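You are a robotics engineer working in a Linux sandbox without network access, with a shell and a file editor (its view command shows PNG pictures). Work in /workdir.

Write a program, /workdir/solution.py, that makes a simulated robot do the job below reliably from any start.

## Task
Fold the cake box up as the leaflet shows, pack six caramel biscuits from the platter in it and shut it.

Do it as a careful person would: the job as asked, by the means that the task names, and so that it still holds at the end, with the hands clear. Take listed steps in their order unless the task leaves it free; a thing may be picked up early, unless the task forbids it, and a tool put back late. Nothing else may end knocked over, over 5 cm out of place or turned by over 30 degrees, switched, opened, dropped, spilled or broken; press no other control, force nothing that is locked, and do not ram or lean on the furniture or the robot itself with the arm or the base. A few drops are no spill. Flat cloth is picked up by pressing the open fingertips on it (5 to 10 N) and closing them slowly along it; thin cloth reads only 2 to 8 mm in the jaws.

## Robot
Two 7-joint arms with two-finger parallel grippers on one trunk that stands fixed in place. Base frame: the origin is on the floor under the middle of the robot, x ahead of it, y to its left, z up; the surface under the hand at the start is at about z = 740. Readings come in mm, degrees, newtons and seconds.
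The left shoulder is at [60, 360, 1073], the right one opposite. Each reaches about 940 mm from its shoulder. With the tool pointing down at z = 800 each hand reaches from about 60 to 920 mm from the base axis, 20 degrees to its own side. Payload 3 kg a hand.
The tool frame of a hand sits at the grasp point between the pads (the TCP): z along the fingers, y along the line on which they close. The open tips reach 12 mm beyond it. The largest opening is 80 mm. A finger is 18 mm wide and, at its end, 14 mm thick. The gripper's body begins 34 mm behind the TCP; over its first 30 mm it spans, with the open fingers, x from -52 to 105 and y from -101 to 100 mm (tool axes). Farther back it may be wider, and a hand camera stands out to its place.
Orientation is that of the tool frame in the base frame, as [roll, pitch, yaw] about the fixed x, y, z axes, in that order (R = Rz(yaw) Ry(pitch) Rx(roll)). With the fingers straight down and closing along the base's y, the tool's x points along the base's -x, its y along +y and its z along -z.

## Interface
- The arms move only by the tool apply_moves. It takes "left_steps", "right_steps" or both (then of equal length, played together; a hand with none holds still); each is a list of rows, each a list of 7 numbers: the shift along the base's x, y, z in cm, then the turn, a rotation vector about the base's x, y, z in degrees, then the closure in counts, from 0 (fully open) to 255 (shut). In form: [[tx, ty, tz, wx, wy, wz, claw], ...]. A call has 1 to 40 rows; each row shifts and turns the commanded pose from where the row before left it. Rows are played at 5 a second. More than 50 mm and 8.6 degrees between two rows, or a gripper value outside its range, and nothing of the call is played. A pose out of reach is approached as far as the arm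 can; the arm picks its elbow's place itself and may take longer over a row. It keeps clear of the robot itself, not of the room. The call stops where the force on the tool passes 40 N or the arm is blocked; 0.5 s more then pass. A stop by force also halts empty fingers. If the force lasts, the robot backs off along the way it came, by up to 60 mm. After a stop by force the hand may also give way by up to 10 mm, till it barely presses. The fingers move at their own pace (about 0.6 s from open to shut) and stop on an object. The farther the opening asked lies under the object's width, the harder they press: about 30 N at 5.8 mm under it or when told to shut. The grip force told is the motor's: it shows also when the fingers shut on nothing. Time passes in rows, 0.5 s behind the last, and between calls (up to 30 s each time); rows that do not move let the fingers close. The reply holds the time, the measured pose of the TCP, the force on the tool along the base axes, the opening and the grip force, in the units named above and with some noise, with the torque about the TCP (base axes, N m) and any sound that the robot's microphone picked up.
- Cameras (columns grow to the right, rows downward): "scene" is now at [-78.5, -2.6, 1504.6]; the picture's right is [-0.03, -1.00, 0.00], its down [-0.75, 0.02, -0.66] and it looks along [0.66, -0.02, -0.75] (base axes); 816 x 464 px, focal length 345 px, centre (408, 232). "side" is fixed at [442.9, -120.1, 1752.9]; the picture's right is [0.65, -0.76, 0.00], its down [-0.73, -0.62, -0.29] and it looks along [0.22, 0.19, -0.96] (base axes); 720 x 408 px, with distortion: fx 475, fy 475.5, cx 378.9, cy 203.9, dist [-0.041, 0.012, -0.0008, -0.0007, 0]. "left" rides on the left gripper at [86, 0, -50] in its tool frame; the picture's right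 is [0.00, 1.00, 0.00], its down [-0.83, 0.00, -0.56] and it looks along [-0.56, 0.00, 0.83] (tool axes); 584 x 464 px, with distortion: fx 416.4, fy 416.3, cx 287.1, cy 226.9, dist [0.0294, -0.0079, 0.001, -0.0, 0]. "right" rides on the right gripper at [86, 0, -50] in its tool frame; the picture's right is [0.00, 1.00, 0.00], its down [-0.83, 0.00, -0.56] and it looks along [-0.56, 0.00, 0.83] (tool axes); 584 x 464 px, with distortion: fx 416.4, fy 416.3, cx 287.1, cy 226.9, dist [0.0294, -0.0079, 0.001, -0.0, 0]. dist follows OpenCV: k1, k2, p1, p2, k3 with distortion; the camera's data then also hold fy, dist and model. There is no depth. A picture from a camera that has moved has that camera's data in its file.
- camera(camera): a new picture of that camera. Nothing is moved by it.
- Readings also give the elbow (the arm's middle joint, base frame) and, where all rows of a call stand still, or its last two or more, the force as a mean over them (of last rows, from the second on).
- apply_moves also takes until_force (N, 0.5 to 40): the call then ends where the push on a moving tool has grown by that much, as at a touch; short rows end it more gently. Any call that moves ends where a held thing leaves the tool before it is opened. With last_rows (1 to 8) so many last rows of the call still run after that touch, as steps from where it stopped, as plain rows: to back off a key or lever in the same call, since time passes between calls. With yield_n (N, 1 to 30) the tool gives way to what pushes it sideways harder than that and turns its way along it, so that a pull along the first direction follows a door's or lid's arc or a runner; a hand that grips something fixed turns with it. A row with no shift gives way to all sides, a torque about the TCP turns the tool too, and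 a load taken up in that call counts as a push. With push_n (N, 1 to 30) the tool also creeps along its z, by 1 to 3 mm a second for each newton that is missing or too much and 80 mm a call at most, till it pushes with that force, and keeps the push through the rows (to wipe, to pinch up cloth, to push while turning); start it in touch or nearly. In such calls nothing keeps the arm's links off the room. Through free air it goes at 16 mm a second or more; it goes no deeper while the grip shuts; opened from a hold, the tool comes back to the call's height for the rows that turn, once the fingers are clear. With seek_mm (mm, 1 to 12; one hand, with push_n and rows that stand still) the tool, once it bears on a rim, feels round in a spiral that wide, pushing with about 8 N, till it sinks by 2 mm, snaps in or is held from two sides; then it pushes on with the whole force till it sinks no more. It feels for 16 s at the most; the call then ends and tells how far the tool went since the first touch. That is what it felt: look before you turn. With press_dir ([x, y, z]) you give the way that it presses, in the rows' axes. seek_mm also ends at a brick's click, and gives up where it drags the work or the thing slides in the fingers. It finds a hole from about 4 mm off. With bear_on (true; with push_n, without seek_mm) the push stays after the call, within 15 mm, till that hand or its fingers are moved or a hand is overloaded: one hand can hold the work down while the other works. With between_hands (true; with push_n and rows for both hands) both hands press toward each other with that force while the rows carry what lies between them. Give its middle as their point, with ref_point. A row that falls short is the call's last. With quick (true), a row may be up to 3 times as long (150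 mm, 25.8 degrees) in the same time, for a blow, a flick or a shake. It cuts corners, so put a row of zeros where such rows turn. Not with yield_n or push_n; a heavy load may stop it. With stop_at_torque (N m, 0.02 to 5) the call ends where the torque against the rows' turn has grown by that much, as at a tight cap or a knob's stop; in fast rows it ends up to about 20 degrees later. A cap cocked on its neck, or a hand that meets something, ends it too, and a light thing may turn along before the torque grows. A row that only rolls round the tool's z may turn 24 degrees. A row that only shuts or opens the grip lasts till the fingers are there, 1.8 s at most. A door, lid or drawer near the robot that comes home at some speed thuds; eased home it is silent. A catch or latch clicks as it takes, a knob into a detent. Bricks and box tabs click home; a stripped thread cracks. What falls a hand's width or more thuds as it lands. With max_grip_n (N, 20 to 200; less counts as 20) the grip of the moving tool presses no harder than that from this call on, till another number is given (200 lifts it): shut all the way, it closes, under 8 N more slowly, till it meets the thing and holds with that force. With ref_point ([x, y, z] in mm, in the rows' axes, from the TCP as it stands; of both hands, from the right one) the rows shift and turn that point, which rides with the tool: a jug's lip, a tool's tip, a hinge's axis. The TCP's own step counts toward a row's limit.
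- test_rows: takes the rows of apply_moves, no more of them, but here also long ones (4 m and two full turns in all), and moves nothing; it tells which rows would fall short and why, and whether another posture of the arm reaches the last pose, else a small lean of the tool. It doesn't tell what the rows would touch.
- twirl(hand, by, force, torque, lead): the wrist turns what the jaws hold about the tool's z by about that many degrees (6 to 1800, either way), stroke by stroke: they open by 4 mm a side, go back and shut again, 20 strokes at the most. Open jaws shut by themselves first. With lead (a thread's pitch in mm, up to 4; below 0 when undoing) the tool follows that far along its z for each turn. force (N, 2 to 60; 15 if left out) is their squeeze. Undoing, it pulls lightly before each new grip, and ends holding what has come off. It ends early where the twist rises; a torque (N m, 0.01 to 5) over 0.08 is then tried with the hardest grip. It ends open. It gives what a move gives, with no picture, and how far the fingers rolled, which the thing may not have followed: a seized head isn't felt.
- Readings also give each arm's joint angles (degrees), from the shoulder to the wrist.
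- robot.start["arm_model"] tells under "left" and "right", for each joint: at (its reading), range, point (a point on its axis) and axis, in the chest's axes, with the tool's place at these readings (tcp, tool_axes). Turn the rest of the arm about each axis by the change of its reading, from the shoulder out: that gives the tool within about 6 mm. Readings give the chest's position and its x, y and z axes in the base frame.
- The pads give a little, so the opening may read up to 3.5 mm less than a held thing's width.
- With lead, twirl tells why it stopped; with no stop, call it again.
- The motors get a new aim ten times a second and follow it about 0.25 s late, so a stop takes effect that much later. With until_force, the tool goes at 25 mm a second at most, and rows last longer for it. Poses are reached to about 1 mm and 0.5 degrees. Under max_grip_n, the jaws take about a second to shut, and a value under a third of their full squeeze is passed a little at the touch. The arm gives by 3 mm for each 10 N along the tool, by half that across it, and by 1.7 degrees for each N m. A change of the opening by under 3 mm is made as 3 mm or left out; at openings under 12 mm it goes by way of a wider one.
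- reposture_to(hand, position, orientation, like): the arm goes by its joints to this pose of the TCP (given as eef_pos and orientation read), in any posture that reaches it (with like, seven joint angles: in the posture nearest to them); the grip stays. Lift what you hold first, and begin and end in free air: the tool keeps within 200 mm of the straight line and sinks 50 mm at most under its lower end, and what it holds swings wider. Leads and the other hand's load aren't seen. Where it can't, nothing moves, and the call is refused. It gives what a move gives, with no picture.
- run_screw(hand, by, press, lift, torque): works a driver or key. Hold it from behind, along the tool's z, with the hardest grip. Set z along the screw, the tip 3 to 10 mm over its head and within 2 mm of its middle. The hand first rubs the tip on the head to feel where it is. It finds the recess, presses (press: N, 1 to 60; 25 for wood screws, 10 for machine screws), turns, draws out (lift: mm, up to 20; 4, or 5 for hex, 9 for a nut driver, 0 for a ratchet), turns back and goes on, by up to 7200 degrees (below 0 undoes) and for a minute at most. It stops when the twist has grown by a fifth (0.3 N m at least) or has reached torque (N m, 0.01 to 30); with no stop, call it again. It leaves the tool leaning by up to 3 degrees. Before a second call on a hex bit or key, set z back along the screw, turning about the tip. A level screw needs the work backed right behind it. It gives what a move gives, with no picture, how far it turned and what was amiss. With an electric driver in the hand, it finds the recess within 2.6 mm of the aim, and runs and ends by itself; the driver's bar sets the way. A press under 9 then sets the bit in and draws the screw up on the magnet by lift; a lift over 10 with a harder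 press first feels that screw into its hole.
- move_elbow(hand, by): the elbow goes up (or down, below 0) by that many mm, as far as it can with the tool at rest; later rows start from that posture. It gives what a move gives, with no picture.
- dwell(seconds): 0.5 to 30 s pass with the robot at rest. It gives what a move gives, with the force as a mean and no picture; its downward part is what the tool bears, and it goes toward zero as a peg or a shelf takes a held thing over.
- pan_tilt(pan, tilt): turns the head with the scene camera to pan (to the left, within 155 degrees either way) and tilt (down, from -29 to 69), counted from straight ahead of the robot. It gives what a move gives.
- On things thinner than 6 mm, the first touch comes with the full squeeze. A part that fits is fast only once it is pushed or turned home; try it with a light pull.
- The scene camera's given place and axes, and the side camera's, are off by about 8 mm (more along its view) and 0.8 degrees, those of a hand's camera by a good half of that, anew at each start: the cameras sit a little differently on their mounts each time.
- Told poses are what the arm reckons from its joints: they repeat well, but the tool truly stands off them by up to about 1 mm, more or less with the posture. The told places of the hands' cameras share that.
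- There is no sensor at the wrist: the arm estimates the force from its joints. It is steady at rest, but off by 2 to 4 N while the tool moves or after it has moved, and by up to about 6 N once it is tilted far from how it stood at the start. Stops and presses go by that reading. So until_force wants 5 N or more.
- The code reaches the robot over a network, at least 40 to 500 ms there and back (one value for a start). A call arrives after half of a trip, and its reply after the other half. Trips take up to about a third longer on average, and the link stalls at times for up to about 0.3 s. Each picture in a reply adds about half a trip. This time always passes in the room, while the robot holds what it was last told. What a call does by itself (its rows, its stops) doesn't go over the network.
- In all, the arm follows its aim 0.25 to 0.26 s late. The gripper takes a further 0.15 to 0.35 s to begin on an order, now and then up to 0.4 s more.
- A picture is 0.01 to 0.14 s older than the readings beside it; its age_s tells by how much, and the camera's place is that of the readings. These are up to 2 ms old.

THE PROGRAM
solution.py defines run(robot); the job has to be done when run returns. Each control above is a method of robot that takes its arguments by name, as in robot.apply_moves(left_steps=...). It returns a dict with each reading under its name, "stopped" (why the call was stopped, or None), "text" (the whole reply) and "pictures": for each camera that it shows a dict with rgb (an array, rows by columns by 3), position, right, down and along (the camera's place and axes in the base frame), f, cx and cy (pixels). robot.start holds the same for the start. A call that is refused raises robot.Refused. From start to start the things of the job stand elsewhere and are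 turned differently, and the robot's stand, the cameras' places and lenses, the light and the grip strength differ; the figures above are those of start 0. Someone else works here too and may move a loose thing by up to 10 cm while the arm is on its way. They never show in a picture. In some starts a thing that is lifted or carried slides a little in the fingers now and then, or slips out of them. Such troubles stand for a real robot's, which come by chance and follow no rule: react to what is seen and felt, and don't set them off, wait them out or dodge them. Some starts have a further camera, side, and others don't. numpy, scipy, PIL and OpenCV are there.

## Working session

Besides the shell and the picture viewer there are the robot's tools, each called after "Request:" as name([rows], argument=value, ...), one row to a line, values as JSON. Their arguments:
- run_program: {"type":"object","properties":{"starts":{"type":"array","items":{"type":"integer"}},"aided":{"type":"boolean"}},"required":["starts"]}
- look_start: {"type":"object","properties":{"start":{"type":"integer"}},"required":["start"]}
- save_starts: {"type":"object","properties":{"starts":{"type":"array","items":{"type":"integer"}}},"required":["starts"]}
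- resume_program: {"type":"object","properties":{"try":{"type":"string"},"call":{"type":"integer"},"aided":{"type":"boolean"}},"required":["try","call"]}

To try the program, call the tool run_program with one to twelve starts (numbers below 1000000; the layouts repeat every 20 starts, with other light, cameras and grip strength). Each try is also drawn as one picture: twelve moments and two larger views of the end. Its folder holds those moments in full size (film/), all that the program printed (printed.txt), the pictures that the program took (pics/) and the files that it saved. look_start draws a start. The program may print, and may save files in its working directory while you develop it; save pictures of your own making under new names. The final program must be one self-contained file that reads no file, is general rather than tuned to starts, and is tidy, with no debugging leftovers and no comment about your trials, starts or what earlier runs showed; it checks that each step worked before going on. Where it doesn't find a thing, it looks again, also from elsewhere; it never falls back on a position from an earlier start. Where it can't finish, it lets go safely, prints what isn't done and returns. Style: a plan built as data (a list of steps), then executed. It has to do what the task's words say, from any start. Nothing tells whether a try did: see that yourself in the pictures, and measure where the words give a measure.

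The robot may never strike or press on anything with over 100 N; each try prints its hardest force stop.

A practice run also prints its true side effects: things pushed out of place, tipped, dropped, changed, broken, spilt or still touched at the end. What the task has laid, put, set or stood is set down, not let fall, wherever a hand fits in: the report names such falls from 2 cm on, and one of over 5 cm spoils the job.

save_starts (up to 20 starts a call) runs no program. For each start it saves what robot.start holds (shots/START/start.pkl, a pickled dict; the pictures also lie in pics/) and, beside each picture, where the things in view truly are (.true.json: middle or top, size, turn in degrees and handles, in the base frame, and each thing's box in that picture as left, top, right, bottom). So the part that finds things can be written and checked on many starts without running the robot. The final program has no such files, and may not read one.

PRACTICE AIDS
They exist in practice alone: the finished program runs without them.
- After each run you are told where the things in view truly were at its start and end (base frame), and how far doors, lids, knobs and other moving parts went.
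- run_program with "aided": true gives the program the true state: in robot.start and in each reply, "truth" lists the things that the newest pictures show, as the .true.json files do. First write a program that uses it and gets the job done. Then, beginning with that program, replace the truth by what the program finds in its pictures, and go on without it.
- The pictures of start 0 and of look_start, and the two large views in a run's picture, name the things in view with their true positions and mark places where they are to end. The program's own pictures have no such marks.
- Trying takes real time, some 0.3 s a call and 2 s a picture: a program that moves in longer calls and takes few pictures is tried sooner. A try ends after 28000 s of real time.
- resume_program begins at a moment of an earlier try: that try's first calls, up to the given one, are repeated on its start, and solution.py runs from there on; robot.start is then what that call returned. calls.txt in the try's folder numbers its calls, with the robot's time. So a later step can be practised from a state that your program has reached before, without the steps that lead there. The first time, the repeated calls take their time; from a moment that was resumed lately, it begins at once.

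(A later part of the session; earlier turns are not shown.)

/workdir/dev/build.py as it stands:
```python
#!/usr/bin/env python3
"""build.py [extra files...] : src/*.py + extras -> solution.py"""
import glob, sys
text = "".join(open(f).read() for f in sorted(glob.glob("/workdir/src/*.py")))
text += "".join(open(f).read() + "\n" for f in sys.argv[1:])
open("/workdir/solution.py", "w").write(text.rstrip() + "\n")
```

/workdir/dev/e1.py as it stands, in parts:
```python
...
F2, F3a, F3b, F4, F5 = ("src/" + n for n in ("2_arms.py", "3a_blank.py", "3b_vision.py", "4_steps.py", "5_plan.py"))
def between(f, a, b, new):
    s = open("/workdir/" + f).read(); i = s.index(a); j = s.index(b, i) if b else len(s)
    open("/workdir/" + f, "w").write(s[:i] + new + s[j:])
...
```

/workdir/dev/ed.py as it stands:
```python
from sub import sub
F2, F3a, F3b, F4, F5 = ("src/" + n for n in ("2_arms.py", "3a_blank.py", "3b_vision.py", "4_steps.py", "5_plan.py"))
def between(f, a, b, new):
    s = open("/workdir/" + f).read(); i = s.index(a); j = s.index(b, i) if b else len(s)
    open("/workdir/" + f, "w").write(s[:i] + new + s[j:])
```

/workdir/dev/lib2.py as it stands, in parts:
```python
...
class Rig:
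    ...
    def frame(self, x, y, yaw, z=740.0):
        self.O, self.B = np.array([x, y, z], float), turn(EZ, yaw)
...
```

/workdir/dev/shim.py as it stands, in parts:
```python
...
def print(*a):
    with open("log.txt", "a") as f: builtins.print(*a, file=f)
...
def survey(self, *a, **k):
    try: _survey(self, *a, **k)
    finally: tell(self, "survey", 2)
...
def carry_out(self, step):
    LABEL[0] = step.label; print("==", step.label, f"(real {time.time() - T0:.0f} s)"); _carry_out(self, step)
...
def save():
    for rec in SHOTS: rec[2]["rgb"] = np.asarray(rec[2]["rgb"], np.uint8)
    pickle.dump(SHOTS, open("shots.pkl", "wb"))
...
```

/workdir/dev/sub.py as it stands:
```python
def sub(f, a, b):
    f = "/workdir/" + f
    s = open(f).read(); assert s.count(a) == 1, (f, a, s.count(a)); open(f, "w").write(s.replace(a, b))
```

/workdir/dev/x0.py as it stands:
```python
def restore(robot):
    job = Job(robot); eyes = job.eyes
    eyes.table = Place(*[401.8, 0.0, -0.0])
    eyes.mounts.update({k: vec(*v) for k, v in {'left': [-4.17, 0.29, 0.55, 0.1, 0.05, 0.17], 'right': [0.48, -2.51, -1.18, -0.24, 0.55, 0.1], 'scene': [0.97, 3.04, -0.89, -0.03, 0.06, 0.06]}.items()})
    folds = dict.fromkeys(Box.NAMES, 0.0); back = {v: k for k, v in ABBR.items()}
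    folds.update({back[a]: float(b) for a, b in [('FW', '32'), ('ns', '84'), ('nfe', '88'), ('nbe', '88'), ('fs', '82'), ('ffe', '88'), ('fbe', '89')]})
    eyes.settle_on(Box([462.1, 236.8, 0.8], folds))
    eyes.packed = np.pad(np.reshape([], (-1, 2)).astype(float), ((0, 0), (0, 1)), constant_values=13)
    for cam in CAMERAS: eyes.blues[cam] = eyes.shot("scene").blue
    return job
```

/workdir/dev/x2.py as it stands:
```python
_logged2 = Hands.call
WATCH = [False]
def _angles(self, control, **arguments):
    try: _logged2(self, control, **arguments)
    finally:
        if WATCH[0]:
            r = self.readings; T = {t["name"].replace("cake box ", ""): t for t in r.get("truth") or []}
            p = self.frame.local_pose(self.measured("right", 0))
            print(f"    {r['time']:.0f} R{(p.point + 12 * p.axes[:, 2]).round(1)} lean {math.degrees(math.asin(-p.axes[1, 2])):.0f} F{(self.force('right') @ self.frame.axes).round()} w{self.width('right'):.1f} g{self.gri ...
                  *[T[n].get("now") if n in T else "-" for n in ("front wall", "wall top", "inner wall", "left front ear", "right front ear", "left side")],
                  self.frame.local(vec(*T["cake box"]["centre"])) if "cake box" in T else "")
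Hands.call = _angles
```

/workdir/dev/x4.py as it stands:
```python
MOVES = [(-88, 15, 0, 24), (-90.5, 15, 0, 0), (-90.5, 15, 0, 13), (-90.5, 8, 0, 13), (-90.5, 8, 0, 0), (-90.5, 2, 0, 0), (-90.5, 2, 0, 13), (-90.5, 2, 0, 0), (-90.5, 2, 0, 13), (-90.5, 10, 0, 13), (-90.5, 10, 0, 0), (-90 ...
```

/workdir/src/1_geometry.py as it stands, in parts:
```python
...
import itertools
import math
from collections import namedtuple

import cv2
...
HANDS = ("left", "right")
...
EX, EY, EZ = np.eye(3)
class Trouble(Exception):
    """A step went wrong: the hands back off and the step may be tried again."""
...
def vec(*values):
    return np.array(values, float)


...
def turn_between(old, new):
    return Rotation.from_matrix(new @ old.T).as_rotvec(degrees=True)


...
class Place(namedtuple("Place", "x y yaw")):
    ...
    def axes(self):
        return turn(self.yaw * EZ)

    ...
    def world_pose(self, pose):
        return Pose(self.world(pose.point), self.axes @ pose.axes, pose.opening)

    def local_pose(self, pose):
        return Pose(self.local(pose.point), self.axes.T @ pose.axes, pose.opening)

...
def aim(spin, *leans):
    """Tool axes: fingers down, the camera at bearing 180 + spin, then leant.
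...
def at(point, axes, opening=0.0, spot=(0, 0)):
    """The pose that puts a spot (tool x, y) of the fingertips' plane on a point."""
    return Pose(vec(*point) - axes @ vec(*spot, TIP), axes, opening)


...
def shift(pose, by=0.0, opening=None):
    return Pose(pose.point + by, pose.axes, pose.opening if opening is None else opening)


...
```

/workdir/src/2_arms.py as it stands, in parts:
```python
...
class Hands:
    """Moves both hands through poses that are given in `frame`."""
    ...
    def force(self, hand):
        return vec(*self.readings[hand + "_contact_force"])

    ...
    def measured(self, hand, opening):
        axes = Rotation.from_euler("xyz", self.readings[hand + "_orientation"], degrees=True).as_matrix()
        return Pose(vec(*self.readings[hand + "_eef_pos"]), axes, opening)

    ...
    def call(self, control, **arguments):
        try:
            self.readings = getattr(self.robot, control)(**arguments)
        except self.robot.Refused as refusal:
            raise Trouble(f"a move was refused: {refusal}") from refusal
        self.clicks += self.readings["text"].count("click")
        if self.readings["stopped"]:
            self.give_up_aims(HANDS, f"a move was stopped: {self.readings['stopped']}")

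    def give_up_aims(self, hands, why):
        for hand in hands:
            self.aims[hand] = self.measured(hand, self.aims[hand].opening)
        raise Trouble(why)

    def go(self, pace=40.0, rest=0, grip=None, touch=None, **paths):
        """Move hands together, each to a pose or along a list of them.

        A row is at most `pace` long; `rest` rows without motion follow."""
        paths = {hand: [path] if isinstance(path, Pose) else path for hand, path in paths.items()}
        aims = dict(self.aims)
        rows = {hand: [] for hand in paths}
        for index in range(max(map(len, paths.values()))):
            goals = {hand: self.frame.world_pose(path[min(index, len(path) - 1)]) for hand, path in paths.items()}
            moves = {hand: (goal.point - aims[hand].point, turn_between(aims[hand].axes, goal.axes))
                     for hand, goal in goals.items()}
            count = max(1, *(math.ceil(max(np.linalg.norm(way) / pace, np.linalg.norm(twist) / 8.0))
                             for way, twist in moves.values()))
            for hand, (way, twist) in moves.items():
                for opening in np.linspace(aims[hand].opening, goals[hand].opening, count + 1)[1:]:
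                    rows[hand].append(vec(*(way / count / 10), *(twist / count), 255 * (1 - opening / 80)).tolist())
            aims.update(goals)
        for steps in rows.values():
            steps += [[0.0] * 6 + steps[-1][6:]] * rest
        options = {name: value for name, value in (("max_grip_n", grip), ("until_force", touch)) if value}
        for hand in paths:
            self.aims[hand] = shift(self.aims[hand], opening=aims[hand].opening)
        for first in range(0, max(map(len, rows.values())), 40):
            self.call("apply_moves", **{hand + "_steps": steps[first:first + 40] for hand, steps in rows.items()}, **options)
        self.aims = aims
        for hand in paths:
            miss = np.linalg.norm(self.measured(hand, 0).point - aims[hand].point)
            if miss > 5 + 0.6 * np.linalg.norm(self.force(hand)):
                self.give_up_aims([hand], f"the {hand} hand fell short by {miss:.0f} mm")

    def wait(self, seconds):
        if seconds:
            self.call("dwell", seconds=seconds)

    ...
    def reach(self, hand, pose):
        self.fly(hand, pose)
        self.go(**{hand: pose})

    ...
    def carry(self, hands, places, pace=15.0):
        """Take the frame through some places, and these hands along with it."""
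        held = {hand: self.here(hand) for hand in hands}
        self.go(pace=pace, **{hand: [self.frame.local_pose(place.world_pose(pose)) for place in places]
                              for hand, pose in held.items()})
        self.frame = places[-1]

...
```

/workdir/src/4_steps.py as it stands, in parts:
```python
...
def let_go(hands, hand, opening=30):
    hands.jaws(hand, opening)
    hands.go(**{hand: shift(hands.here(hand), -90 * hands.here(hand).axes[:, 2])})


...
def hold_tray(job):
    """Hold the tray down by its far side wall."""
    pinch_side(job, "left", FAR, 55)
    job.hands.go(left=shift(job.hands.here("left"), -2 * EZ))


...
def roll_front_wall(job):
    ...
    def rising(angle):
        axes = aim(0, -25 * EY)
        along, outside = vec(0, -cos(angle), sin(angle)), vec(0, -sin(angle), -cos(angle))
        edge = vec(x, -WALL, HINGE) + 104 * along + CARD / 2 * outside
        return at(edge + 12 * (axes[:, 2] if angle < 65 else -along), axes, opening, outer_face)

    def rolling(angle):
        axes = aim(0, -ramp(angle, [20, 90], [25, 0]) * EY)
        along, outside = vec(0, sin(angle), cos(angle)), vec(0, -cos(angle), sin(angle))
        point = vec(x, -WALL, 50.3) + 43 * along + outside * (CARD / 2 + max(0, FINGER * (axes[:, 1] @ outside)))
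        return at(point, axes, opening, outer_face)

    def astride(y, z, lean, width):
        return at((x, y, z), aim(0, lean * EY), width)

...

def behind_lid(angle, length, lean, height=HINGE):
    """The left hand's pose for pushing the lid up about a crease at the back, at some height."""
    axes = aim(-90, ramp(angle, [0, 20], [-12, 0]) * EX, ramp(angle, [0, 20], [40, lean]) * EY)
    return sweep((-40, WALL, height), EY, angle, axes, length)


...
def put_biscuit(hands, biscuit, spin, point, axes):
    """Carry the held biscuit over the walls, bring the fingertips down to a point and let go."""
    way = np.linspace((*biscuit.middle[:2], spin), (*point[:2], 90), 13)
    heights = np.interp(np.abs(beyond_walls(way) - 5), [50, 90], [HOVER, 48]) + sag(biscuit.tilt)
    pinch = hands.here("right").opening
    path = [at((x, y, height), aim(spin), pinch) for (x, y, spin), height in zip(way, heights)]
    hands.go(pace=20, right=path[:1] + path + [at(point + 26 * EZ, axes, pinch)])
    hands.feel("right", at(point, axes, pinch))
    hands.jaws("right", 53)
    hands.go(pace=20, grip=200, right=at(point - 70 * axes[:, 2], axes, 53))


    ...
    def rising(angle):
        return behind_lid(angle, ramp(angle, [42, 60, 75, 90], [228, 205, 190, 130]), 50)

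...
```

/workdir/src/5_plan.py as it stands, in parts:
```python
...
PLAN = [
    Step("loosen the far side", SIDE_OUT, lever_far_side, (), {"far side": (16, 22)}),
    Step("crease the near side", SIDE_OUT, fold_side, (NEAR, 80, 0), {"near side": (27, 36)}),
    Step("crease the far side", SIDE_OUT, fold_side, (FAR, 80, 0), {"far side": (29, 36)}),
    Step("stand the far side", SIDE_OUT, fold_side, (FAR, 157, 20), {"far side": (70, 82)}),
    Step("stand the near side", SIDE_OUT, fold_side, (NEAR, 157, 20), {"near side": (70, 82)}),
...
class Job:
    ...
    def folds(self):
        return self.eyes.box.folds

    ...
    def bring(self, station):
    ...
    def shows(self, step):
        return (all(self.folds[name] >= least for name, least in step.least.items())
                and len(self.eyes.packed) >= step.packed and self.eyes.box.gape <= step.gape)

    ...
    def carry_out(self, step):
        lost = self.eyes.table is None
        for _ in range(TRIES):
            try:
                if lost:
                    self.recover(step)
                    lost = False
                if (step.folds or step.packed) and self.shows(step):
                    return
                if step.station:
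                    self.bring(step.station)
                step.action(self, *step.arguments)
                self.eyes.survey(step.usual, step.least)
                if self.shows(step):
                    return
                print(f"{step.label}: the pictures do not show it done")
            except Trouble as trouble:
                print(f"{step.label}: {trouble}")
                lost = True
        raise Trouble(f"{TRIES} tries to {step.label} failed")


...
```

```bash
cd /workdir/dev && cp ed.py e1.py && cat >> e1.py <<'EOF'
sub("src/1_geometry.py", "import math\n", "import math\nimport re\n")
between(F2, "    def go(self", "    def wait(", '''    def rows(self, paths, pace):
        """The rows that take hands along their paths together, and for each row the pose that it heads for."""
        aims, rows, legs = dict(self.aims), {hand: [] for hand in paths}, []
        for leg in range(max(map(len, paths.values()))):
            goals = {hand: self.frame.world_pose(path[min(leg, len(path) - 1)]) for hand, path in paths.items()}
            moves = {hand: (goal.point - aims[hand].point, turn_between(aims[hand].axes, goal.axes))
                     for hand, goal in goals.items()}
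            count = max(1, *(math.ceil(max(np.linalg.norm(way) / pace, np.linalg.norm(twist) / 8.0))
                             for way, twist in moves.values()))
            for hand, (way, twist) in moves.items():
                for opening in np.linspace(aims[hand].opening, goals[hand].opening, count + 1)[1:]:
                    rows[hand].append(vec(*(way / count / 10), *(twist / count), 255 * (1 - opening / 80)).tolist())
            aims.update(goals)
            legs += [leg] * count
        return rows, legs

    def go(self, pace=40.0, rest=0, grip=None, touch=None, laden=False, **paths):
        """Move hands together, each to a pose or along a list of them.

        A row is at most `pace` long; `rest` rows without motion follow. A flap that slides off
        a finger is told as a thing that left the tool: only a `laden` hand gives up at that."""
        paths = {hand: [path] if isinstance(path, Pose) else path for hand, path in paths.items()}
        rows, legs = self.rows(paths, pace)
        options = {name: value for name, value in (("max_grip_n", grip), ("until_force", touch)) if value}
        for hand, steps in rows.items():
            steps += [[0.0] * 6 + steps[-1][6:]] * rest
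            self.aims[hand] = self.frame.world_pose(paths[hand][-1])
        for first in range(0, len(legs) + rest, 40):
            try:
                self.call("apply_moves", **options,
                          **{hand + "_steps": steps[first:first + 40] for hand, steps in rows.items()})
            except Trouble as trouble:
                slid = re.search(r"row (\\d+).*left the tool", str(trouble))
                if laden or not slid:
                    raise
                leg = legs[:first + int(slid[1])][-1]
                self.go(pace, rest, grip, touch, **{hand: path[leg:] or path[-1:] for hand, path in paths.items()})
                return
        for hand in paths:
            miss = np.linalg.norm(self.measured(hand, 0).point - self.aims[hand].point)
            if miss > 5 + 0.6 * np.linalg.norm(self.force(hand)):
                self.give_up_aims([hand], f"the {hand} hand fell short by {miss:.0f} mm")

''')
sub(F2, '''        except self.robot.Refused as refusal:
            raise Trouble(f"a move was refused: {refusal}") from refusal
        self.clicks''', '''        except self.robot.Refused as refusal:
            raise Trouble(f"a move was refused: {refusal}") from refusal
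        self.clicks''')
sub(F2, '''        self.go(pace=pace, **{hand: [self.frame.local_pose(place.world_pose(pose)) for place in places]
                              for hand, pose in held.items()})''', '''        self.go(pace=pace, laden=True, **{hand: [self.frame.local_pose(place.world_pose(pose)) for place in places]
                                          for hand, pose in held.items()})''')
sub(F4, "hands.go(pace=20, right=path[:1] + path +", "hands.go(pace=20, laden=True, right=path[:1] + path +")
between(F4, "    def astride(y, z, lean, width):", "def behind_lid(", '''    def astride(y, z, width):
        return at((x, y, z), aim(0), width)

    hold_tray(job)
    hands.reach("right", shift(rising(job.folds["front wall"] - 5), -15 * EY))
    hands.go(rest=2, right=[rising(angle) for angle in np.linspace(job.folds["front wall"] - 5, 90, 10)])
    hands.go(rest=2, right=[rolling(angle) for angle in np.linspace(0, 90, 13)])
    hands.clicks = 0
    hands.go(pace=5, rest=2, right=[astride(-83.5, 30, opening), astride(-85, 15, opening)])
    for _ in range(4):      # pinch the walls together, then seat the tabs with the palm
        for z, width in SEAT:
            hands.go(pace=5, rest=4, right=astride(-90.5, z, width))
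        if hands.clicks >= 2:
            break
    hands.go(rest=2, right=astride(-90.5, 15, 30))
    hands.go(right=[astride(-90.5, 62, 30), astride(-150, 102, 30)])
    let_go(hands, "left")


''')
sub(F5, '''                if (step.folds or step.packed) and self.shows(step):
                    return
                if step.station:
                    self.bring(step.station)
                step.action(self, *step.arguments)
''', '''                if not (step.folds or step.packed) or not self.shows(step):
                    if step.station:
                        self.bring(step.station)
                    step.action(self, *step.arguments)
''')
EOF
python3 e1.py; cd ..; sed -n '/^def run/,$p' dev/x3.py > /dev/null
cat > dev/x3.py <<'EOF'
def run(robot):
  try:
    job = restore(robot); hands, eyes = job.hands, job.eyes
    eyes.survey()
    _wait = Hands.go
    def go(self, *a, **k):
        if k.get("pace") == 5: WATCH[0] = True
        if "left" in k: WATCH[0] = False
        return _wait(self, *a, **k)
    Hands.go = go
    job.carry_out([s for s in PLAN if s.action is roll_front_wall][0])
  except Exception: print(traceback.format_exc())
  finally: save()
EOF
echo 'SEAT = [(15, 0), (15, 14), (8, 14), (8, 0), (2, 0), (2, 14), (2, 0), (2, 14), (10, 14), (10, 0), (2, 0), (2, 14)]' > dev/x4.py
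python3 dev/build.py dev/shim.py dev/x0.py dev/x2.py dev/x3.py dev/x4.py
```

```text
(no output)
```

```bash
cd /workdir/dev && cp ed.py e1.py && cat >> e1.py <<'EOF'
sub(F2, '''            raise Trouble(f"a move was refused: {refusal}") from refusal
''', '''            self.give_up_aims(HANDS, f"a move was refused: {refusal}")
''')
EOF
python3 e1.py; cd ..; python3 dev/build.py dev/shim.py dev/x0.py dev/x2.py dev/x3.py dev/x4.py
```

```text
(no output)
```

Request:
resume_program(try="062_start116", call=334, aided=true)

```text
start 116: the program ran to its end; ended at 714 s after 42 calls; force stops 0; side effects: none; picture: runs/067_start116/film.png
truly, at the start (base frame, mm): cake box middle [558.0, 196.0, 741.0], turned 19.0 degrees; caramel biscuit middle [629.0, -134.0, 758.0], turned 167.0 degrees; cake box inside top [557.0, 198.0, 743.0], turned 19.0 degrees; caramel biscuit middle [555.0, -54.0, 758.0], turned -73.0 degrees; caramel biscuit middle [707.0, -138.0, 758.0], turned 87.0 degrees; caramel biscuit middle [551.0, -129.0, 758.0], turned -113.0 degrees; caramel biscuit middle [633.0, -58.0, 758.0], turned -153.0 degrees; caramel biscuit middle [711.0, -63.0, 758.0], turned 127.0 degrees; cake box right back ear middle [626.0, 346.0, 741.0], turned to 0.0 degrees (shut 90.0, open 0.0); cake box back wall middle [518.0, 309.0, 741.0], turned to -0.0 degrees (shut 90.0, open 0.0); platter middle [631.0, -96.0, 744.0], turned 87.0 degrees; cake box right side middle [665.0, 234.0, 741.0], turned to 0.0 degrees (shut 90.0, open 0.0); cake box right lid wing middle [578.0, 454.0, 741.0], turned to 0.0 degrees (shut 90.0, open 0.0); cake box lid middle [480.0, 416.0, 741.0], turned to -0.0 degrees (shut 90.0, open 0.0); cake box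 left front ear middle [490.0, 45.0, 741.0], turned to -0.0 degrees (shut 90.0, open 0.0); cake box left back ear middle [411.0, 270.0, 741.0], turned to 0.0 degrees (shut 90.0, open 0.0)
truly, at the end (base frame, mm): cake box middle [462.0, 237.0, 741.0], turned 1.0 degrees; caramel biscuit middle [629.0, -134.0, 758.0], turned 167.0 degrees; cake box inside top [462.0, 239.0, 743.0], turned 1.0 degrees; caramel biscuit middle [555.0, -54.0, 758.0], turned -73.0 degrees; caramel biscuit middle [707.0, -138.0, 758.0], turned 87.0 degrees; caramel biscuit middle [551.0, -129.0, 758.0], turned -113.0 degrees; caramel biscuit middle [633.0, -58.0, 758.0], turned -153.0 degrees; caramel biscuit middle [711.0, -63.0, 758.0], turned 127.0 degrees; cake box wall top middle [464.0, 146.0, 791.0], turned to 79.5 degrees (shut 90.0, open 0.0); cake box front wall middle [464.0, 142.0, 766.0], turned to 89.5 degrees (shut 90.0, open 0.0); cake box inner wall middle [463.0, 149.0, 768.0], turned to 99.6 degrees (shut 90.0, open 0.0); cake box left front ear middle [403.0, 145.0, 767.0], turned to 89.6 degrees (shut 90.0, open 0.0); cake box right front ear middle [524.0, 147.0, 766.0], turned to 89.6 degrees (shut 90.0, open 0.0); cake box lid middle [459.0, 470.0, 742.0], turned to -1.9 degrees (shut 90.0, open 0.0); cake box lid flap middle [457.0, 580.0, 742.0], turned to 0.3 degrees (shut 90.0, open 0.0); cake box right lid wing middle [563.0, 475.0, 743.0], turned to 1.0 degrees (shut 90.0, open 0.0)
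truly, parts that move: cake box right back ear turns from 90 (shut) to 0 (open) degrees: 0 at the start, 0 to 87.2 on the way, 87.1 at the end; cake box back wall turns from 90 (shut) to 0 (open) degrees: -0 at the start, -0 to 1.7 on the way, 1.6 at the end; cake box right side turns from 90 (shut) to 0 (open) degrees: 0 at the start, 0 to 90 on the way, 89.8 at the end; cake box right lid wing turns from 90 (shut) to 0 (open) degrees: 0 at the start, 0 to 1.1 on the way, 1 at the end; cake box lid turns from 90 (shut) to 0 (open) degrees: -0 at the start, -1.9 to -0 on the way, -1.9 at the end; cake box left front ear turns from 90 (shut) to 0 (open) degrees: -0 at the start, -0 to 97.9 on the way, 89.6 at the end; cake box left back ear turns from 90 (shut) to 0 (open) degrees: 0 at the start, 0 to 88.9 on the way, 88.7 at the end; cake box inner wall turns from 90 (shut) to 0 (open) degrees: 1.4 at the start, 1.3 to 109.1 on the way, 99.6 at the end
```

```bash
cd /workdir && sed -E 's/ +/ /g; s/ - \[.*//' runs/067*/log.txt | cut -c1-150
```

```text
 survey [637] #3 [462.2 236.9 0.8] err[-1. 0. 0.] 0.96 FW32 ns84 nfe88 nbe88 fs82 ffe88 fbe89 
== lock the front wall (real 6 s)
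 662 R[-10.2 -83.6 17.2] lean -0 F[-1. 3. 6.] w36.7 g1 | 90.5 97.7 51.7 91.9 90.0
 663 R[-10.2 -91.3 18.1] lean -0 F[-2. -3. 7.] w8.9 g42 | 90.0 71.0 109.1 89.6 89.6
 666 R[-10.3 -91.3 18.2] lean -0 F[-1. 1. 0.] w13.9 g0 | 89.6 75.0 103.9 89.6 89.6
 668 R[-10.7 -90.6 8.3] lean -0 F[-3. 2. 1.] w13.9 g0 | 89.6 76.6 102.4 89.6 89.6
 670 R[-10.8 -91. 8.2] lean -0 F[-3. 0. 1.] w8.9 g43 | 89.7 77.4 102.9 89.6 89.6
 671 R[-10.8 -90.9 8.2] lean 0 F[-6. -3. 13.] w8.9 g42 | 89.9 77.3 103.1 89.6 89.6
 674 R[-11. -91. 8.3] lean -0 F[-2. 2. 1.] w14.1 g0 | 89.6 77.6 101.4 89.6 89.6
 676 R[-11.1 -91.1 8.2] lean -0 F[-2. 3. 1.] w8.9 g42 | 89.7 78.5 101.9 89.6 89.6
 678 R[-10.2 -91. 8.2] lean -0 F[-3. 3. 1.] w14.1 g0 | 89.5 78.4 100.6 89.6 89.6
 680 R[-10.2 -90.8 10. ] lean -0 F[-2. 1. -0.] w14.1 g0 | 89.5 79.0 100.0 89.6 89.6
 682 R[-10.4 -91. 9.9] lean -0 F[-3. 0. 0.] w8.9 g42 | 89.7 79.6 100.9 89.6 89.6
 683 R[-10.3 -90.9 9.9] lean 0 F[-7. -5. 16.] w8.9 g42 | 90.0 79.4 101.1 89.6 89.6
 686 R[ -9.7 -90.9 10.1] lean 0 F[-2. 1. 1.] w14.1 g0 | 89.5 79.5 99.6 89.6 89.6
lock the front wall: the right hand fell short by 8 mm
 688 R[-10.8 -91.2 144.8] lean -0 F[-2. 3. -1.] w14.1 g0 | 89.5 79.5 99.6 89.6 89.6
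while backing off: the right hand fell short by 8 mm
 survey [713] #6 [459.6 236.2 0.7] err[-2. -1. 0.] 0.82 FW103/90 wt0/80 iw0/100 ns90 nfe88 nbe88 fs90 ffe88 fbe89 
 survey [713] #8 [461.1 236.5 1. ] err[-1. 0. 0.] 0.95 FW89 wt80 iw99 ns89 nfe88 nbe88 fs91 ffe88 fbe89 
```

```bash
cd /workdir/dev && cp ed.py e1.py && cat >> e1.py <<'EOF'
between(F4, "    hands.clicks = 0\n", "def behind_lid(", '''    hands.clicks = 0
    hands.go(pace=5, rest=2, right=[astride(-83.5, 30, opening), astride(-85, 15, opening)])
    squeeze(15, 18)
    for z in (1, -2, -4):       # this low, the palm bears on the wall and seats the tabs
        hands.go(pace=4, rest=3, right=astride(-90.5, z, 14))
        squeeze(z, 7)
        if hands.clicks >= 2:
            break
    hands.go(pace=5, rest=2, right=astride(-90.5, 12, 30))
    hands.go(right=[astride(-90.5, 62, 30), astride(-150, 102, 30)])
    let_go(hands, "left")


''')
sub(F4, '''        return at((x, y, z), aim(0), width)
''', '''        return at((x, y, z), aim(0), width)

    def squeeze(z, eased):
        hands.go(pace=5, rest=4, right=astride(-90.5, z, 0))
        hands.go(pace=5, rest=4, right=astride(-90.5, eased, 14))
''')
EOF
python3 e1.py; cd ..; python3 dev/build.py dev/shim.py dev/x0.py dev/x2.py dev/x3.py
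```

```text
(no output)
```

Request:
resume_program(try="062_start116", call=334, aided=true)

```text
start 116: the program ran to its end; ended at 688 s after 34 calls; force stops 0; side effects: none; picture: runs/068_start116/film.png
truly, at the start (base frame, mm): cake box middle [558.0, 196.0, 741.0], turned 19.0 degrees; caramel biscuit middle [629.0, -134.0, 758.0], turned 167.0 degrees; cake box inside top [557.0, 198.0, 743.0], turned 19.0 degrees; caramel biscuit middle [555.0, -54.0, 758.0], turned -73.0 degrees; caramel biscuit middle [707.0, -138.0, 758.0], turned 87.0 degrees; caramel biscuit middle [551.0, -129.0, 758.0], turned -113.0 degrees; caramel biscuit middle [633.0, -58.0, 758.0], turned -153.0 degrees; caramel biscuit middle [711.0, -63.0, 758.0], turned 127.0 degrees; cake box right back ear middle [626.0, 346.0, 741.0], turned to 0.0 degrees (shut 90.0, open 0.0); cake box back wall middle [518.0, 309.0, 741.0], turned to -0.0 degrees (shut 90.0, open 0.0); platter middle [631.0, -96.0, 744.0], turned 87.0 degrees; cake box right side middle [665.0, 234.0, 741.0], turned to 0.0 degrees (shut 90.0, open 0.0); cake box right lid wing middle [578.0, 454.0, 741.0], turned to 0.0 degrees (shut 90.0, open 0.0); cake box lid middle [480.0, 416.0, 741.0], turned to -0.0 degrees (shut 90.0, open 0.0); cake box left front ear middle [490.0, 45.0, 741.0], turned to -0.0 degrees (shut 90.0, open 0.0); cake box left back ear middle [411.0, 270.0, 741.0], turned to 0.0 degrees (shut 90.0, open 0.0)
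truly, at the end (base frame, mm): cake box middle [462.0, 237.0, 741.0], turned 1.0 degrees; caramel biscuit middle [629.0, -134.0, 758.0], turned 167.0 degrees; cake box inside top [462.0, 239.0, 743.0], turned 1.0 degrees; caramel biscuit middle [555.0, -54.0, 758.0], turned -73.0 degrees; caramel biscuit middle [707.0, -138.0, 758.0], turned 87.0 degrees; caramel biscuit middle [551.0, -129.0, 758.0], turned -113.0 degrees; caramel biscuit middle [633.0, -58.0, 758.0], turned -153.0 degrees; caramel biscuit middle [711.0, -63.0, 758.0], turned 127.0 degrees; cake box wall top middle [464.0, 145.0, 791.0], turned to 86.1 degrees (shut 90.0, open 0.0); cake box front wall middle [464.0, 142.0, 766.0], turned to 89.4 degrees (shut 90.0, open 0.0); cake box inner wall middle [464.0, 149.0, 767.0], turned to 93.1 degrees (shut 90.0, open 0.0); cake box left front ear middle [403.0, 144.0, 767.0], turned to 89.6 degrees (shut 90.0, open 0.0); cake box right front ear middle [524.0, 146.0, 766.0], turned to 89.6 degrees (shut 90.0, open 0.0); cake box lid middle [459.0, 470.0, 743.0], turned to -1.9 degrees (shut 90.0, open 0.0); cake box lid flap middle [457.0, 579.0, 742.0], turned to 0.3 degrees (shut 90.0, open 0.0); cake box right lid wing middle [563.0, 475.0, 743.0], turned to 1.1 degrees (shut 90.0, open 0.0)
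truly, parts that move: cake box right back ear turns from 90 (shut) to 0 (open) degrees: 0 at the start, 0 to 87.2 on the way, 87.1 at the end; cake box back wall turns from 90 (shut) to 0 (open) degrees: -0 at the start, -0 to 1.7 on the way, 1.7 at the end; cake box right side turns from 90 (shut) to 0 (open) degrees: 0 at the start, 0 to 90.2 on the way, 89.8 at the end; cake box right lid wing turns from 90 (shut) to 0 (open) degrees: 0 at the start, 0 to 1.1 on the way, 1.1 at the end; cake box lid turns from 90 (shut) to 0 (open) degrees: -0 at the start, -1.9 to -0 on the way, -1.9 at the end; cake box left front ear turns from 90 (shut) to 0 (open) degrees: -0 at the start, -0 to 97.9 on the way, 89.6 at the end; cake box left back ear turns from 90 (shut) to 0 (open) degrees: 0 at the start, 0 to 88.9 on the way, 88.7 at the end; cake box inner wall turns from 90 (shut) to 0 (open) degrees: 1.4 at the start, 1.3 to 106.2 on the way, 93.1 at the end
```

```bash
cd /workdir && sed -E 's/ +/ /g; s/ - \[.*//' runs/068*/log.txt | cut -c1-150
```

```text
 survey [637] #3 [462.2 236.9 0.8] err[-1. 0. 0.] 0.97 FW32 ns84 nfe88 nbe88 fs82 ffe88 fbe89 
== lock the front wall (real 4 s)
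 662 R[ -9.5 -83.8 17. ] lean -0 F[-1. 3. 6.] w36.7 g1 | 90.5 97.6 51.8 92.0 91.1
 664 R[ -9.7 -91. 18.1] lean 0 F[-1. -3. 8.] w8.9 g42 | 90.2 74.1 106.2 89.7 89.7
 665 R[ -9.5 -90.3 17.7] lean 0 F[-1. 1. 0.] w14.1 g0 | 89.6 75.8 103.1 89.6 89.6
 [667] apply R[ -9. -89. 7.] F[-4. -1. 13.] w14.1 ['heard: click, click']
 667 R[ -8.9 -88.9 7.3] lean -0 F[-4. -1. 13.] w14.1 g0 | 90.5 81.8 97.3 90.8 90.1
 669 R[ -8.5 -90.1 7.1] lean -0 F[-5. -4. 15.] w8.9 g42 | 89.8 86.7 93.9 89.6 89.6
 671 R[ -9.8 -90.3 7.2] lean 0 F[-3. 2. 2.] w14.1 g0 | 89.4 86.1 93.1 89.6 89.6
 672 R[ -9.9 -90.4 11.7] lean 0 F[-2. 2. -0.] w30.0 g0 | 89.4 86.1 93.1 89.6 89.6
 674 R[ -10.4 -150. 101.7] lean -0 F[-3. 2. 1.] w30.0 g0 | 89.4 86.1 93.1 89.6 89.6
 survey [688] #6 [461.4 236.5 1.1] err[-1. -1. 0.] 0.95 FW89 wt80/86 iw99/93 ns90 nfe88 nbe88 fs91 ffe88 fbe89 
```

```bash
cd /workdir/dev && cp ed.py e1.py && cat >> e1.py <<'EOF'
sub(F5, '"wall top": (None, 80), "inner wall": (None, 99)', '"wall top": (None, 86), "inner wall": (None, 93)')
EOF
python3 e1.py; cd ..; awk '$2>130 && $2<160' runs/062_start111/calls.txt | tr '\n' ';'; echo; head -12 runs/062_start111/log.txt | cut -c1-160
python3 dev/state.py 062_start111 "survey [137]" > dev/x0.py
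cat > dev/x3.py <<'EOF'
def run(robot):
  try:
    job = restore(robot); hands, eyes = job.hands, job.eyes
    eyes.survey()
    _c = Hands.call
    def call(self, control, **a):
        try: _c(self, control, **a)
        finally:
            if control == "apply_moves":
                s = f"    {self.readings['time']:.0f}"
                for h in HANDS:
                    p = self.frame.local_pose(self.measured(h, 0)); s += f" {h[0].upper()}{(p.point + 12 * p.axes[:, 2]).round(1)} F{(self.force(h) @ self.frame.axes).round()}"
                print(s)
    Hands.call = call
    job.carry_out(PLAN[1])
  except Exception: print(traceback.format_exc())
  finally: save()
EOF
python3 dev/build.py dev/shim.py dev/x0.py dev/x3.py
```

```text
79 131.4 s apply_moves;80 132.3 s apply_moves;81 135.2 s reposture_to;82 137.1 s apply_moves;83 137.2 s camera;84 137.2 s camera;85 139.7 s reposture_to;86 141.8 s apply_moves;87 144.2 s reposture_to;88 146.2 s apply_moves;89 146.2 s camera;90 146.3 s camera;91 148.1 s apply_moves;92 149.6 s apply_moves;93 150.6 s apply_moves;94 151.9 s apply_moves;95 155.1 s apply_moves;96 157.8 s apply_moves;
== loosen the far side (real 0 s)
 calibrate [23] #0 [552.6 200.5  14.7] err[0. 1. 0.] 0.92   
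   table [402.    0.   -0.1] {'left': [-4.51, -1.82, 2.4, -0.02, -0.18, 0.62], 'right': [-2.29, 2.06, -1.61, 0.26, -0.22, 0.32], 'scene': [1.87, 2.31, 4.69, 0.4
 survey [52] #7 [471.  235.    1.6] err[-1.  0.  0.] 0.97   
 survey [76] #11 [467.9 236.8   0.5] err[-1.  0.  0.] 0.95   
 survey [112] #15 [474.4 236.    1.4] err[-1.  0.  0.] 0.96 fs23  
== crease the near side (real 94 s)
 survey [137] #19 [468.7 236.8   0.4] err[ 0.  0. -1.] 0.96 fs23  
   [155] apply R[-121.  -40.   24.] F[-1. -1. -2.] w0.0 ['stopped in row 13 (left hand): the force on the tool passed its limit at 40 N (the readings are from a
crease the near side: a move was stopped: stopped in row 13 (left hand): the force on the tool passed its limit at 40 N (the readings are from after the stop); 
 survey [182] #23 [485.  244.5   5.4] err[-1.  0.  0.] 0.96 ns22 fs23  
 survey [207] #27 [471.2 238.4   1.4] err[-1. -1.  0.] 0.95 ns21 fs22  
```

Request:
resume_program(try="062_start111", call=84, aided=true)

```text
start 111: the program ran to its end; ended at 171 s after 26 calls; force stops 0; side effects: none; picture: runs/069_start111/film.png
truly, at the start (base frame, mm): cake box middle [553.0, 200.0, 741.0], turned 15.0 degrees; caramel biscuit middle [522.0, -133.0, 758.0], turned -88.0 degrees; cake box inside top [553.0, 202.0, 743.0], turned 15.0 degrees; caramel biscuit middle [559.0, -64.0, 758.0], turned -168.0 degrees; caramel biscuit middle [626.0, -100.0, 758.0], turned 152.0 degrees; caramel biscuit middle [552.0, -237.0, 758.0], turned -48.0 degrees; caramel biscuit middle [589.0, -169.0, 758.0], turned -128.0 degrees; caramel biscuit middle [485.0, -202.0, 758.0], turned -8.0 degrees; red t-shirt middle [776.0, -307.0, 772.0], its own corners (two of the hem, then the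 upper outer ends) [[758.0, -316.0, 761.0], [779.0, -322.0, 741.0], [795.0, -247.0, 741.0], [800.0, -412.0, 747.0]], the middle of its top edge [838.0, -311.0, 741.0], 19% lying open; platter middle [556.0, -151.0, 744.0], turned 152.0 degrees; cake box front wall middle [584.0, 85.0, 741.0], turned to -0.0 degrees (shut 90.0, open 0.0); cake box left side middle [443.0, 171.0, 741.0], turned to 0.0 degrees (shut 90.0, open 0.0); cake box wall top middle [591.0, 58.0, 741.0], turned to -0.0 degrees (shut 90.0, open 0.0); cake box left front ear middle [474.0, 55.0, 741.0], turned to -0.0 degrees (shut 90.0, open 0.0); cake box inner wall middle [598.0, 32.0, 741.0], turned to 0.0 degrees (shut 90.0, open 0.0); cake box right side middle [664.0, 230.0, 741.0], turned to 0.0 degrees (shut 90.0, open 0.0)
truly, at the end (base frame, mm): cake box middle [470.0, 236.0, 741.0], turned 1.0 degrees; caramel biscuit middle [522.0, -133.0, 758.0], turned -88.0 degrees; cake box inside top [470.0, 238.0, 743.0], turned 1.0 degrees; caramel biscuit middle [559.0, -64.0, 758.0], turned -168.0 degrees; caramel biscuit middle [626.0, -100.0, 758.0], turned 152.0 degrees; caramel biscuit middle [552.0, -237.0, 758.0], turned -48.0 degrees; caramel biscuit middle [589.0, -169.0, 758.0], turned -128.0 degrees; caramel biscuit middle [485.0, -202.0, 758.0], turned -8.0 degrees; cake box wall top middle [473.0, 89.0, 742.0], turned to -0.1 degrees (shut 90.0, open 0.0); cake box front wall middle [472.0, 117.0, 742.0], turned to 0.0 degrees (shut 90.0, open 0.0); cake box inner wall middle [474.0, 62.0, 742.0], turned to 0.1 degrees (shut 90.0, open 0.0); cake box lid middle [465.0, 470.0, 742.0], turned to -0.6 degrees (shut 90.0, open 0.0); cake box left front ear middle [363.0, 114.0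, 756.0], turned to 0.0 degrees (shut 90.0, open 0.0); cake box lid flap middle [463.0, 579.0, 742.0], turned to 0.2 degrees (shut 90.0, open 0.0); cake box right front ear middle [585.0, 118.0, 751.0], turned to 0.1 degrees (shut 90.0, open 0.0); cake box right lid wing middle [570.0, 475.0, 742.0], turned to 1.3 degrees (shut 90.0, open 0.0)
truly, parts that move: cake box front wall turns from 90 (shut) to 0 (open) degrees: -0 at the start, -0 to 0.1 on the way, 0 at the end; cake box left side turns from 90 (shut) to 0 (open) degrees: 0 at the start, 0 to 74.1 on the way, 36.9 at the end; cake box wall top turns from 90 (shut) to 0 (open) degrees: -0 at the start, -0.1 to -0 on the way, -0.1 at the end; cake box left front ear turns from 90 (shut) to 0 (open) degrees: -0 at the start, -0 to -0 on the way, 0 at the end; cake box inner wall turns from 90 (shut) to 0 (open) degrees: 0 at the start, 0 to 0.2 on the way, 0.1 at the end; cake box right side turns from 90 (shut) to 0 (open) degrees: 0 at the start, 0 to 44.4 on the way, 21.8 at the end; cake box right front ear turns from 90 (shut) to 0 (open) degrees: -0 at the start, -0 to 0.1 on the way, 0.1 at the end; cake box back wall turns from 90 (shut) to 0 (open) degrees: -0 at the start, -0.1 to 15.2 on the way, 0.5 at the end
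```

```bash
cd /workdir && sed -E 's/ +/ /g' runs/069*/log.txt | cut -c1-170
```

```text
 survey [137] #3 [468.7 237.2 0.4] err[ 0. 0. -1.] 0.96 fs23 
== crease the near side (real 62 s)
 142 L[ -1.7 265.3 208.1] F[-0. 1. -0.] R[-158.9 -39.9 156.5] F[-1. -0. 1.]
 147 L[ 0.1 39.7 153.5] F[-0. 2. -1.] R[-159. -39.9 156.5] F[-0. -0. 2.]
 149 L[-0.2 40.3 15.2] F[-1. 1. 1.] R[-159.5 -39.7 -24.4] F[-0. -0. 3.]
 150 L[-1.3 41.4 4.6] F[-1. 1. 16.] R[-159.5 -39.9 -24.5] F[-0. -1. 1.]
 151 L[-1.2 41.4 4.4] F[-1. 3. 17.] R[-159.5 -39.9 -24.5] F[-1. -1. 2.]
 153 L[-1.1 41.4 4.4] F[-2. 2. 17.] R[-134.6 -40.5 -24.6] F[-1. 1. 1.]
 157 L[-0.4 40.8 4.3] F[ 2. 0. 17.] R[-106.8 -40.1 35.8] F[-6. 0. 0.]
 159 L[-0.4 40.8 4.3] F[ 2. -0. 16.] R[-143.4 -41. 12.7] F[0. 1. 1.]
 160 L[-2.6 41.1 87.9] F[-1. 2. -1.] R[-142.9 -40.5 71.7] F[-1. 1. 1.]
 161 L[ -2.6 41.6 152.9] F[0. 1. 1.] R[-143.2 -40.5 72.1] F[1. 0. 1.]
 166 L[ 1.6 265.1 208.3] F[-0. 1. -0.] R[-143.2 -40.5 72.1] F[-0. -1. 2.]
 167 L[ 1.5 265. 208.4] F[-1. 1. -1.] R[-144. -40.1 156.7] F[0. 1. 1.]
 171 L[ 1.5 265.2 208.3] F[-0. 2. -0.] R[ -1.6 -145.3 207.9] F[-0. -0. 0.]
 survey [171] #7 [469.5 236.4 1.1] err[0. 0. 0.] 0.97 ns36 fs22 
```

```bash
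cd /workdir && grep -n "493. *174.1" runs/048_start8/log.txt | cut -c1-60; P=$(grep "493. *174.1" runs/048_start8/log.txt | tail -1 | grep -o "survey \[[0-9]*\]"); echo $P; python3 dev/state.py 048_start8 "$P" > dev/x0.py; grep packed dev/x0.py | cut -c1-120; python3 dev/build.py dev/shim.py dev/x0.py dev/x1.py
```

```text
51: survey [1122] #107 [493.  174.1  14.9] err[0. 0. 0.] 0.9
survey [1122]
    eyes.packed = np.pad(np.reshape([[-36, 7], [32, 56], [-35, 57], [32, 6], [32, -42]], (-1, 2)).astype(float), ((0, 0)
```

Request:
resume_program(try="048_start8", call=594, aided=true)

```text
start 8: the program ran to its end; ended at 1913 s after 362 calls; force stops 0; side effects: caramel cake is still touched; caramel biscuit was let fall 4 cm into its place; picture: runs/070_start8/film.png
truly, at the start (base frame, mm): cake box middle [544.0, 237.0, 741.0], turned -3.0 degrees; caramel biscuit middle [475.0, -65.0, 758.0], turned -110.0 degrees; cake box inside top [544.0, 239.0, 743.0], turned -3.0 degrees; caramel biscuit middle [619.0, -161.0, 758.0], turned 10.0 degrees; caramel biscuit middle [580.0, -94.0, 758.0], turned -70.0 degrees; caramel biscuit middle [541.0, -26.0, 758.0], turned -150.0 degrees; caramel biscuit middle [514.0, -132.0, 758.0], turned -30.0 degrees; caramel biscuit middle [553.0, -200.0, 758.0], turned 50.0 degrees; red t-shirt middle [776.0, -307.0, 772.0], its own corners (two of the hem, then the upper outer ends) [[758.0, -316.0, 761.0], [779.0, -322.0, 741.0], [795.0, -247.0, 741.0], [800.0, -412.0, 747.0]], the middle of its top edge [838.0, -311.0, 741.0], 19% lying open; cake box right side middle [658.0, 232.0, 741.0], turned to 0.0 degrees (shut 90.0, open 0.0); platter middle [547.0, -113.0, 744.0], turned -150.0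 degrees; cake box right front ear middle [652.0, 111.0, 741.0], turned to -0.0 degrees (shut 90.0, open 0.0); cake box right back ear middle [663.0, 350.0, 741.0], turned to 0.0 degrees (shut 90.0, open 0.0); cake box leaflet middle [898.0, 194.0, 873.0], turned -93.0 degrees; cake box front wall middle [538.0, 118.0, 741.0], turned to -0.0 degrees (shut 90.0, open 0.0); cake box back wall middle [549.0, 356.0, 741.0], turned to -0.0 degrees (shut 90.0, open 0.0)
truly, at the end (base frame, mm): cake box middle [491.0, 171.0, 741.0], turned 14.0 degrees; caramel biscuit middle [508.0, 233.0, 753.0], turned 59.0 degrees; cake box inside top [490.0, 173.0, 743.0], turned 14.0 degrees; caramel biscuit middle [444.0, 218.0, 753.0], turned -22.0 degrees; caramel biscuit middle [521.0, 184.0, 753.0], turned 139.0 degrees; caramel biscuit middle [455.0, 170.0, 753.0], turned -61.0 degrees; caramel biscuit middle [532.0, 137.0, 753.0], turned 99.0 degrees; caramel biscuit middle [472.0, 107.0, 820.0], turned -144.0 degrees; cake box wall top middle [512.0, 82.0, 791.0], turned to 76.4 degrees (shut 90.0, open 0.0); cake box left front ear middle [453.0, 68.0, 767.0], turned to 89.7 degrees (shut 90.0, open 0.0); cake box inner wall middle [511.0, 86.0, 768.0], turned to 102.5 degrees (shut 90.0, open 0.0); cake box front wall middle [513.0, 79.0, 766.0], turned to 89.6 degrees (shut 90.0, open 0.0); cake box left side middle [403.0, 150.0, 766.0], turned to 88.5 degrees (shut 90.0, open 0.0); cake box right front ear middle [571.0, 96.0, 766.0], turned to 89.6 degrees (shut 90.0, open 0.0); cake box right side middle [578.0, 192.0, 766.0], turned to 89.8 degrees (shut 90.0, open 0.0); cake box left back ear middle [408.0, 246.0, 767.0], turned to 87.5 degrees (shut 90.0, open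 0.0)
truly, parts that move: cake box right side turns from 90 (shut) to 0 (open) degrees: 0 at the start, 0 to 89.9 on the way, 89.8 at the end; cake box right front ear turns from 90 (shut) to 0 (open) degrees: -0 at the start, -0 to 89.6 on the way, 89.6 at the end; cake box right back ear turns from 90 (shut) to 0 (open) degrees: 0 at the start, 0 to 87.6 on the way, 87.5 at the end; cake box front wall turns from 90 (shut) to 0 (open) degrees: -0 at the start, -0 to 89.6 on the way, 89.6 at the end; cake box back wall turns from 90 (shut) to 0 (open) degrees: -0 at the start, -0 to 3.5 on the way, 3.5 at the end; cake box wall top turns from 90 (shut) to 0 (open) degrees: 76.2 at the start, 76.2 to 76.4 on the way, 76.4 at the end; cake box inner wall turns from 90 (shut) to 0 (open) degrees: 102.7 at the start, 102.5 to 102.7 on the way, 102.5 at the end; cake box right lid wing turns from 90 (shut) to 0 (open) degrees: 97.8 at the start, 97.8 to 97.8 on the way, 97.8 at the end
```

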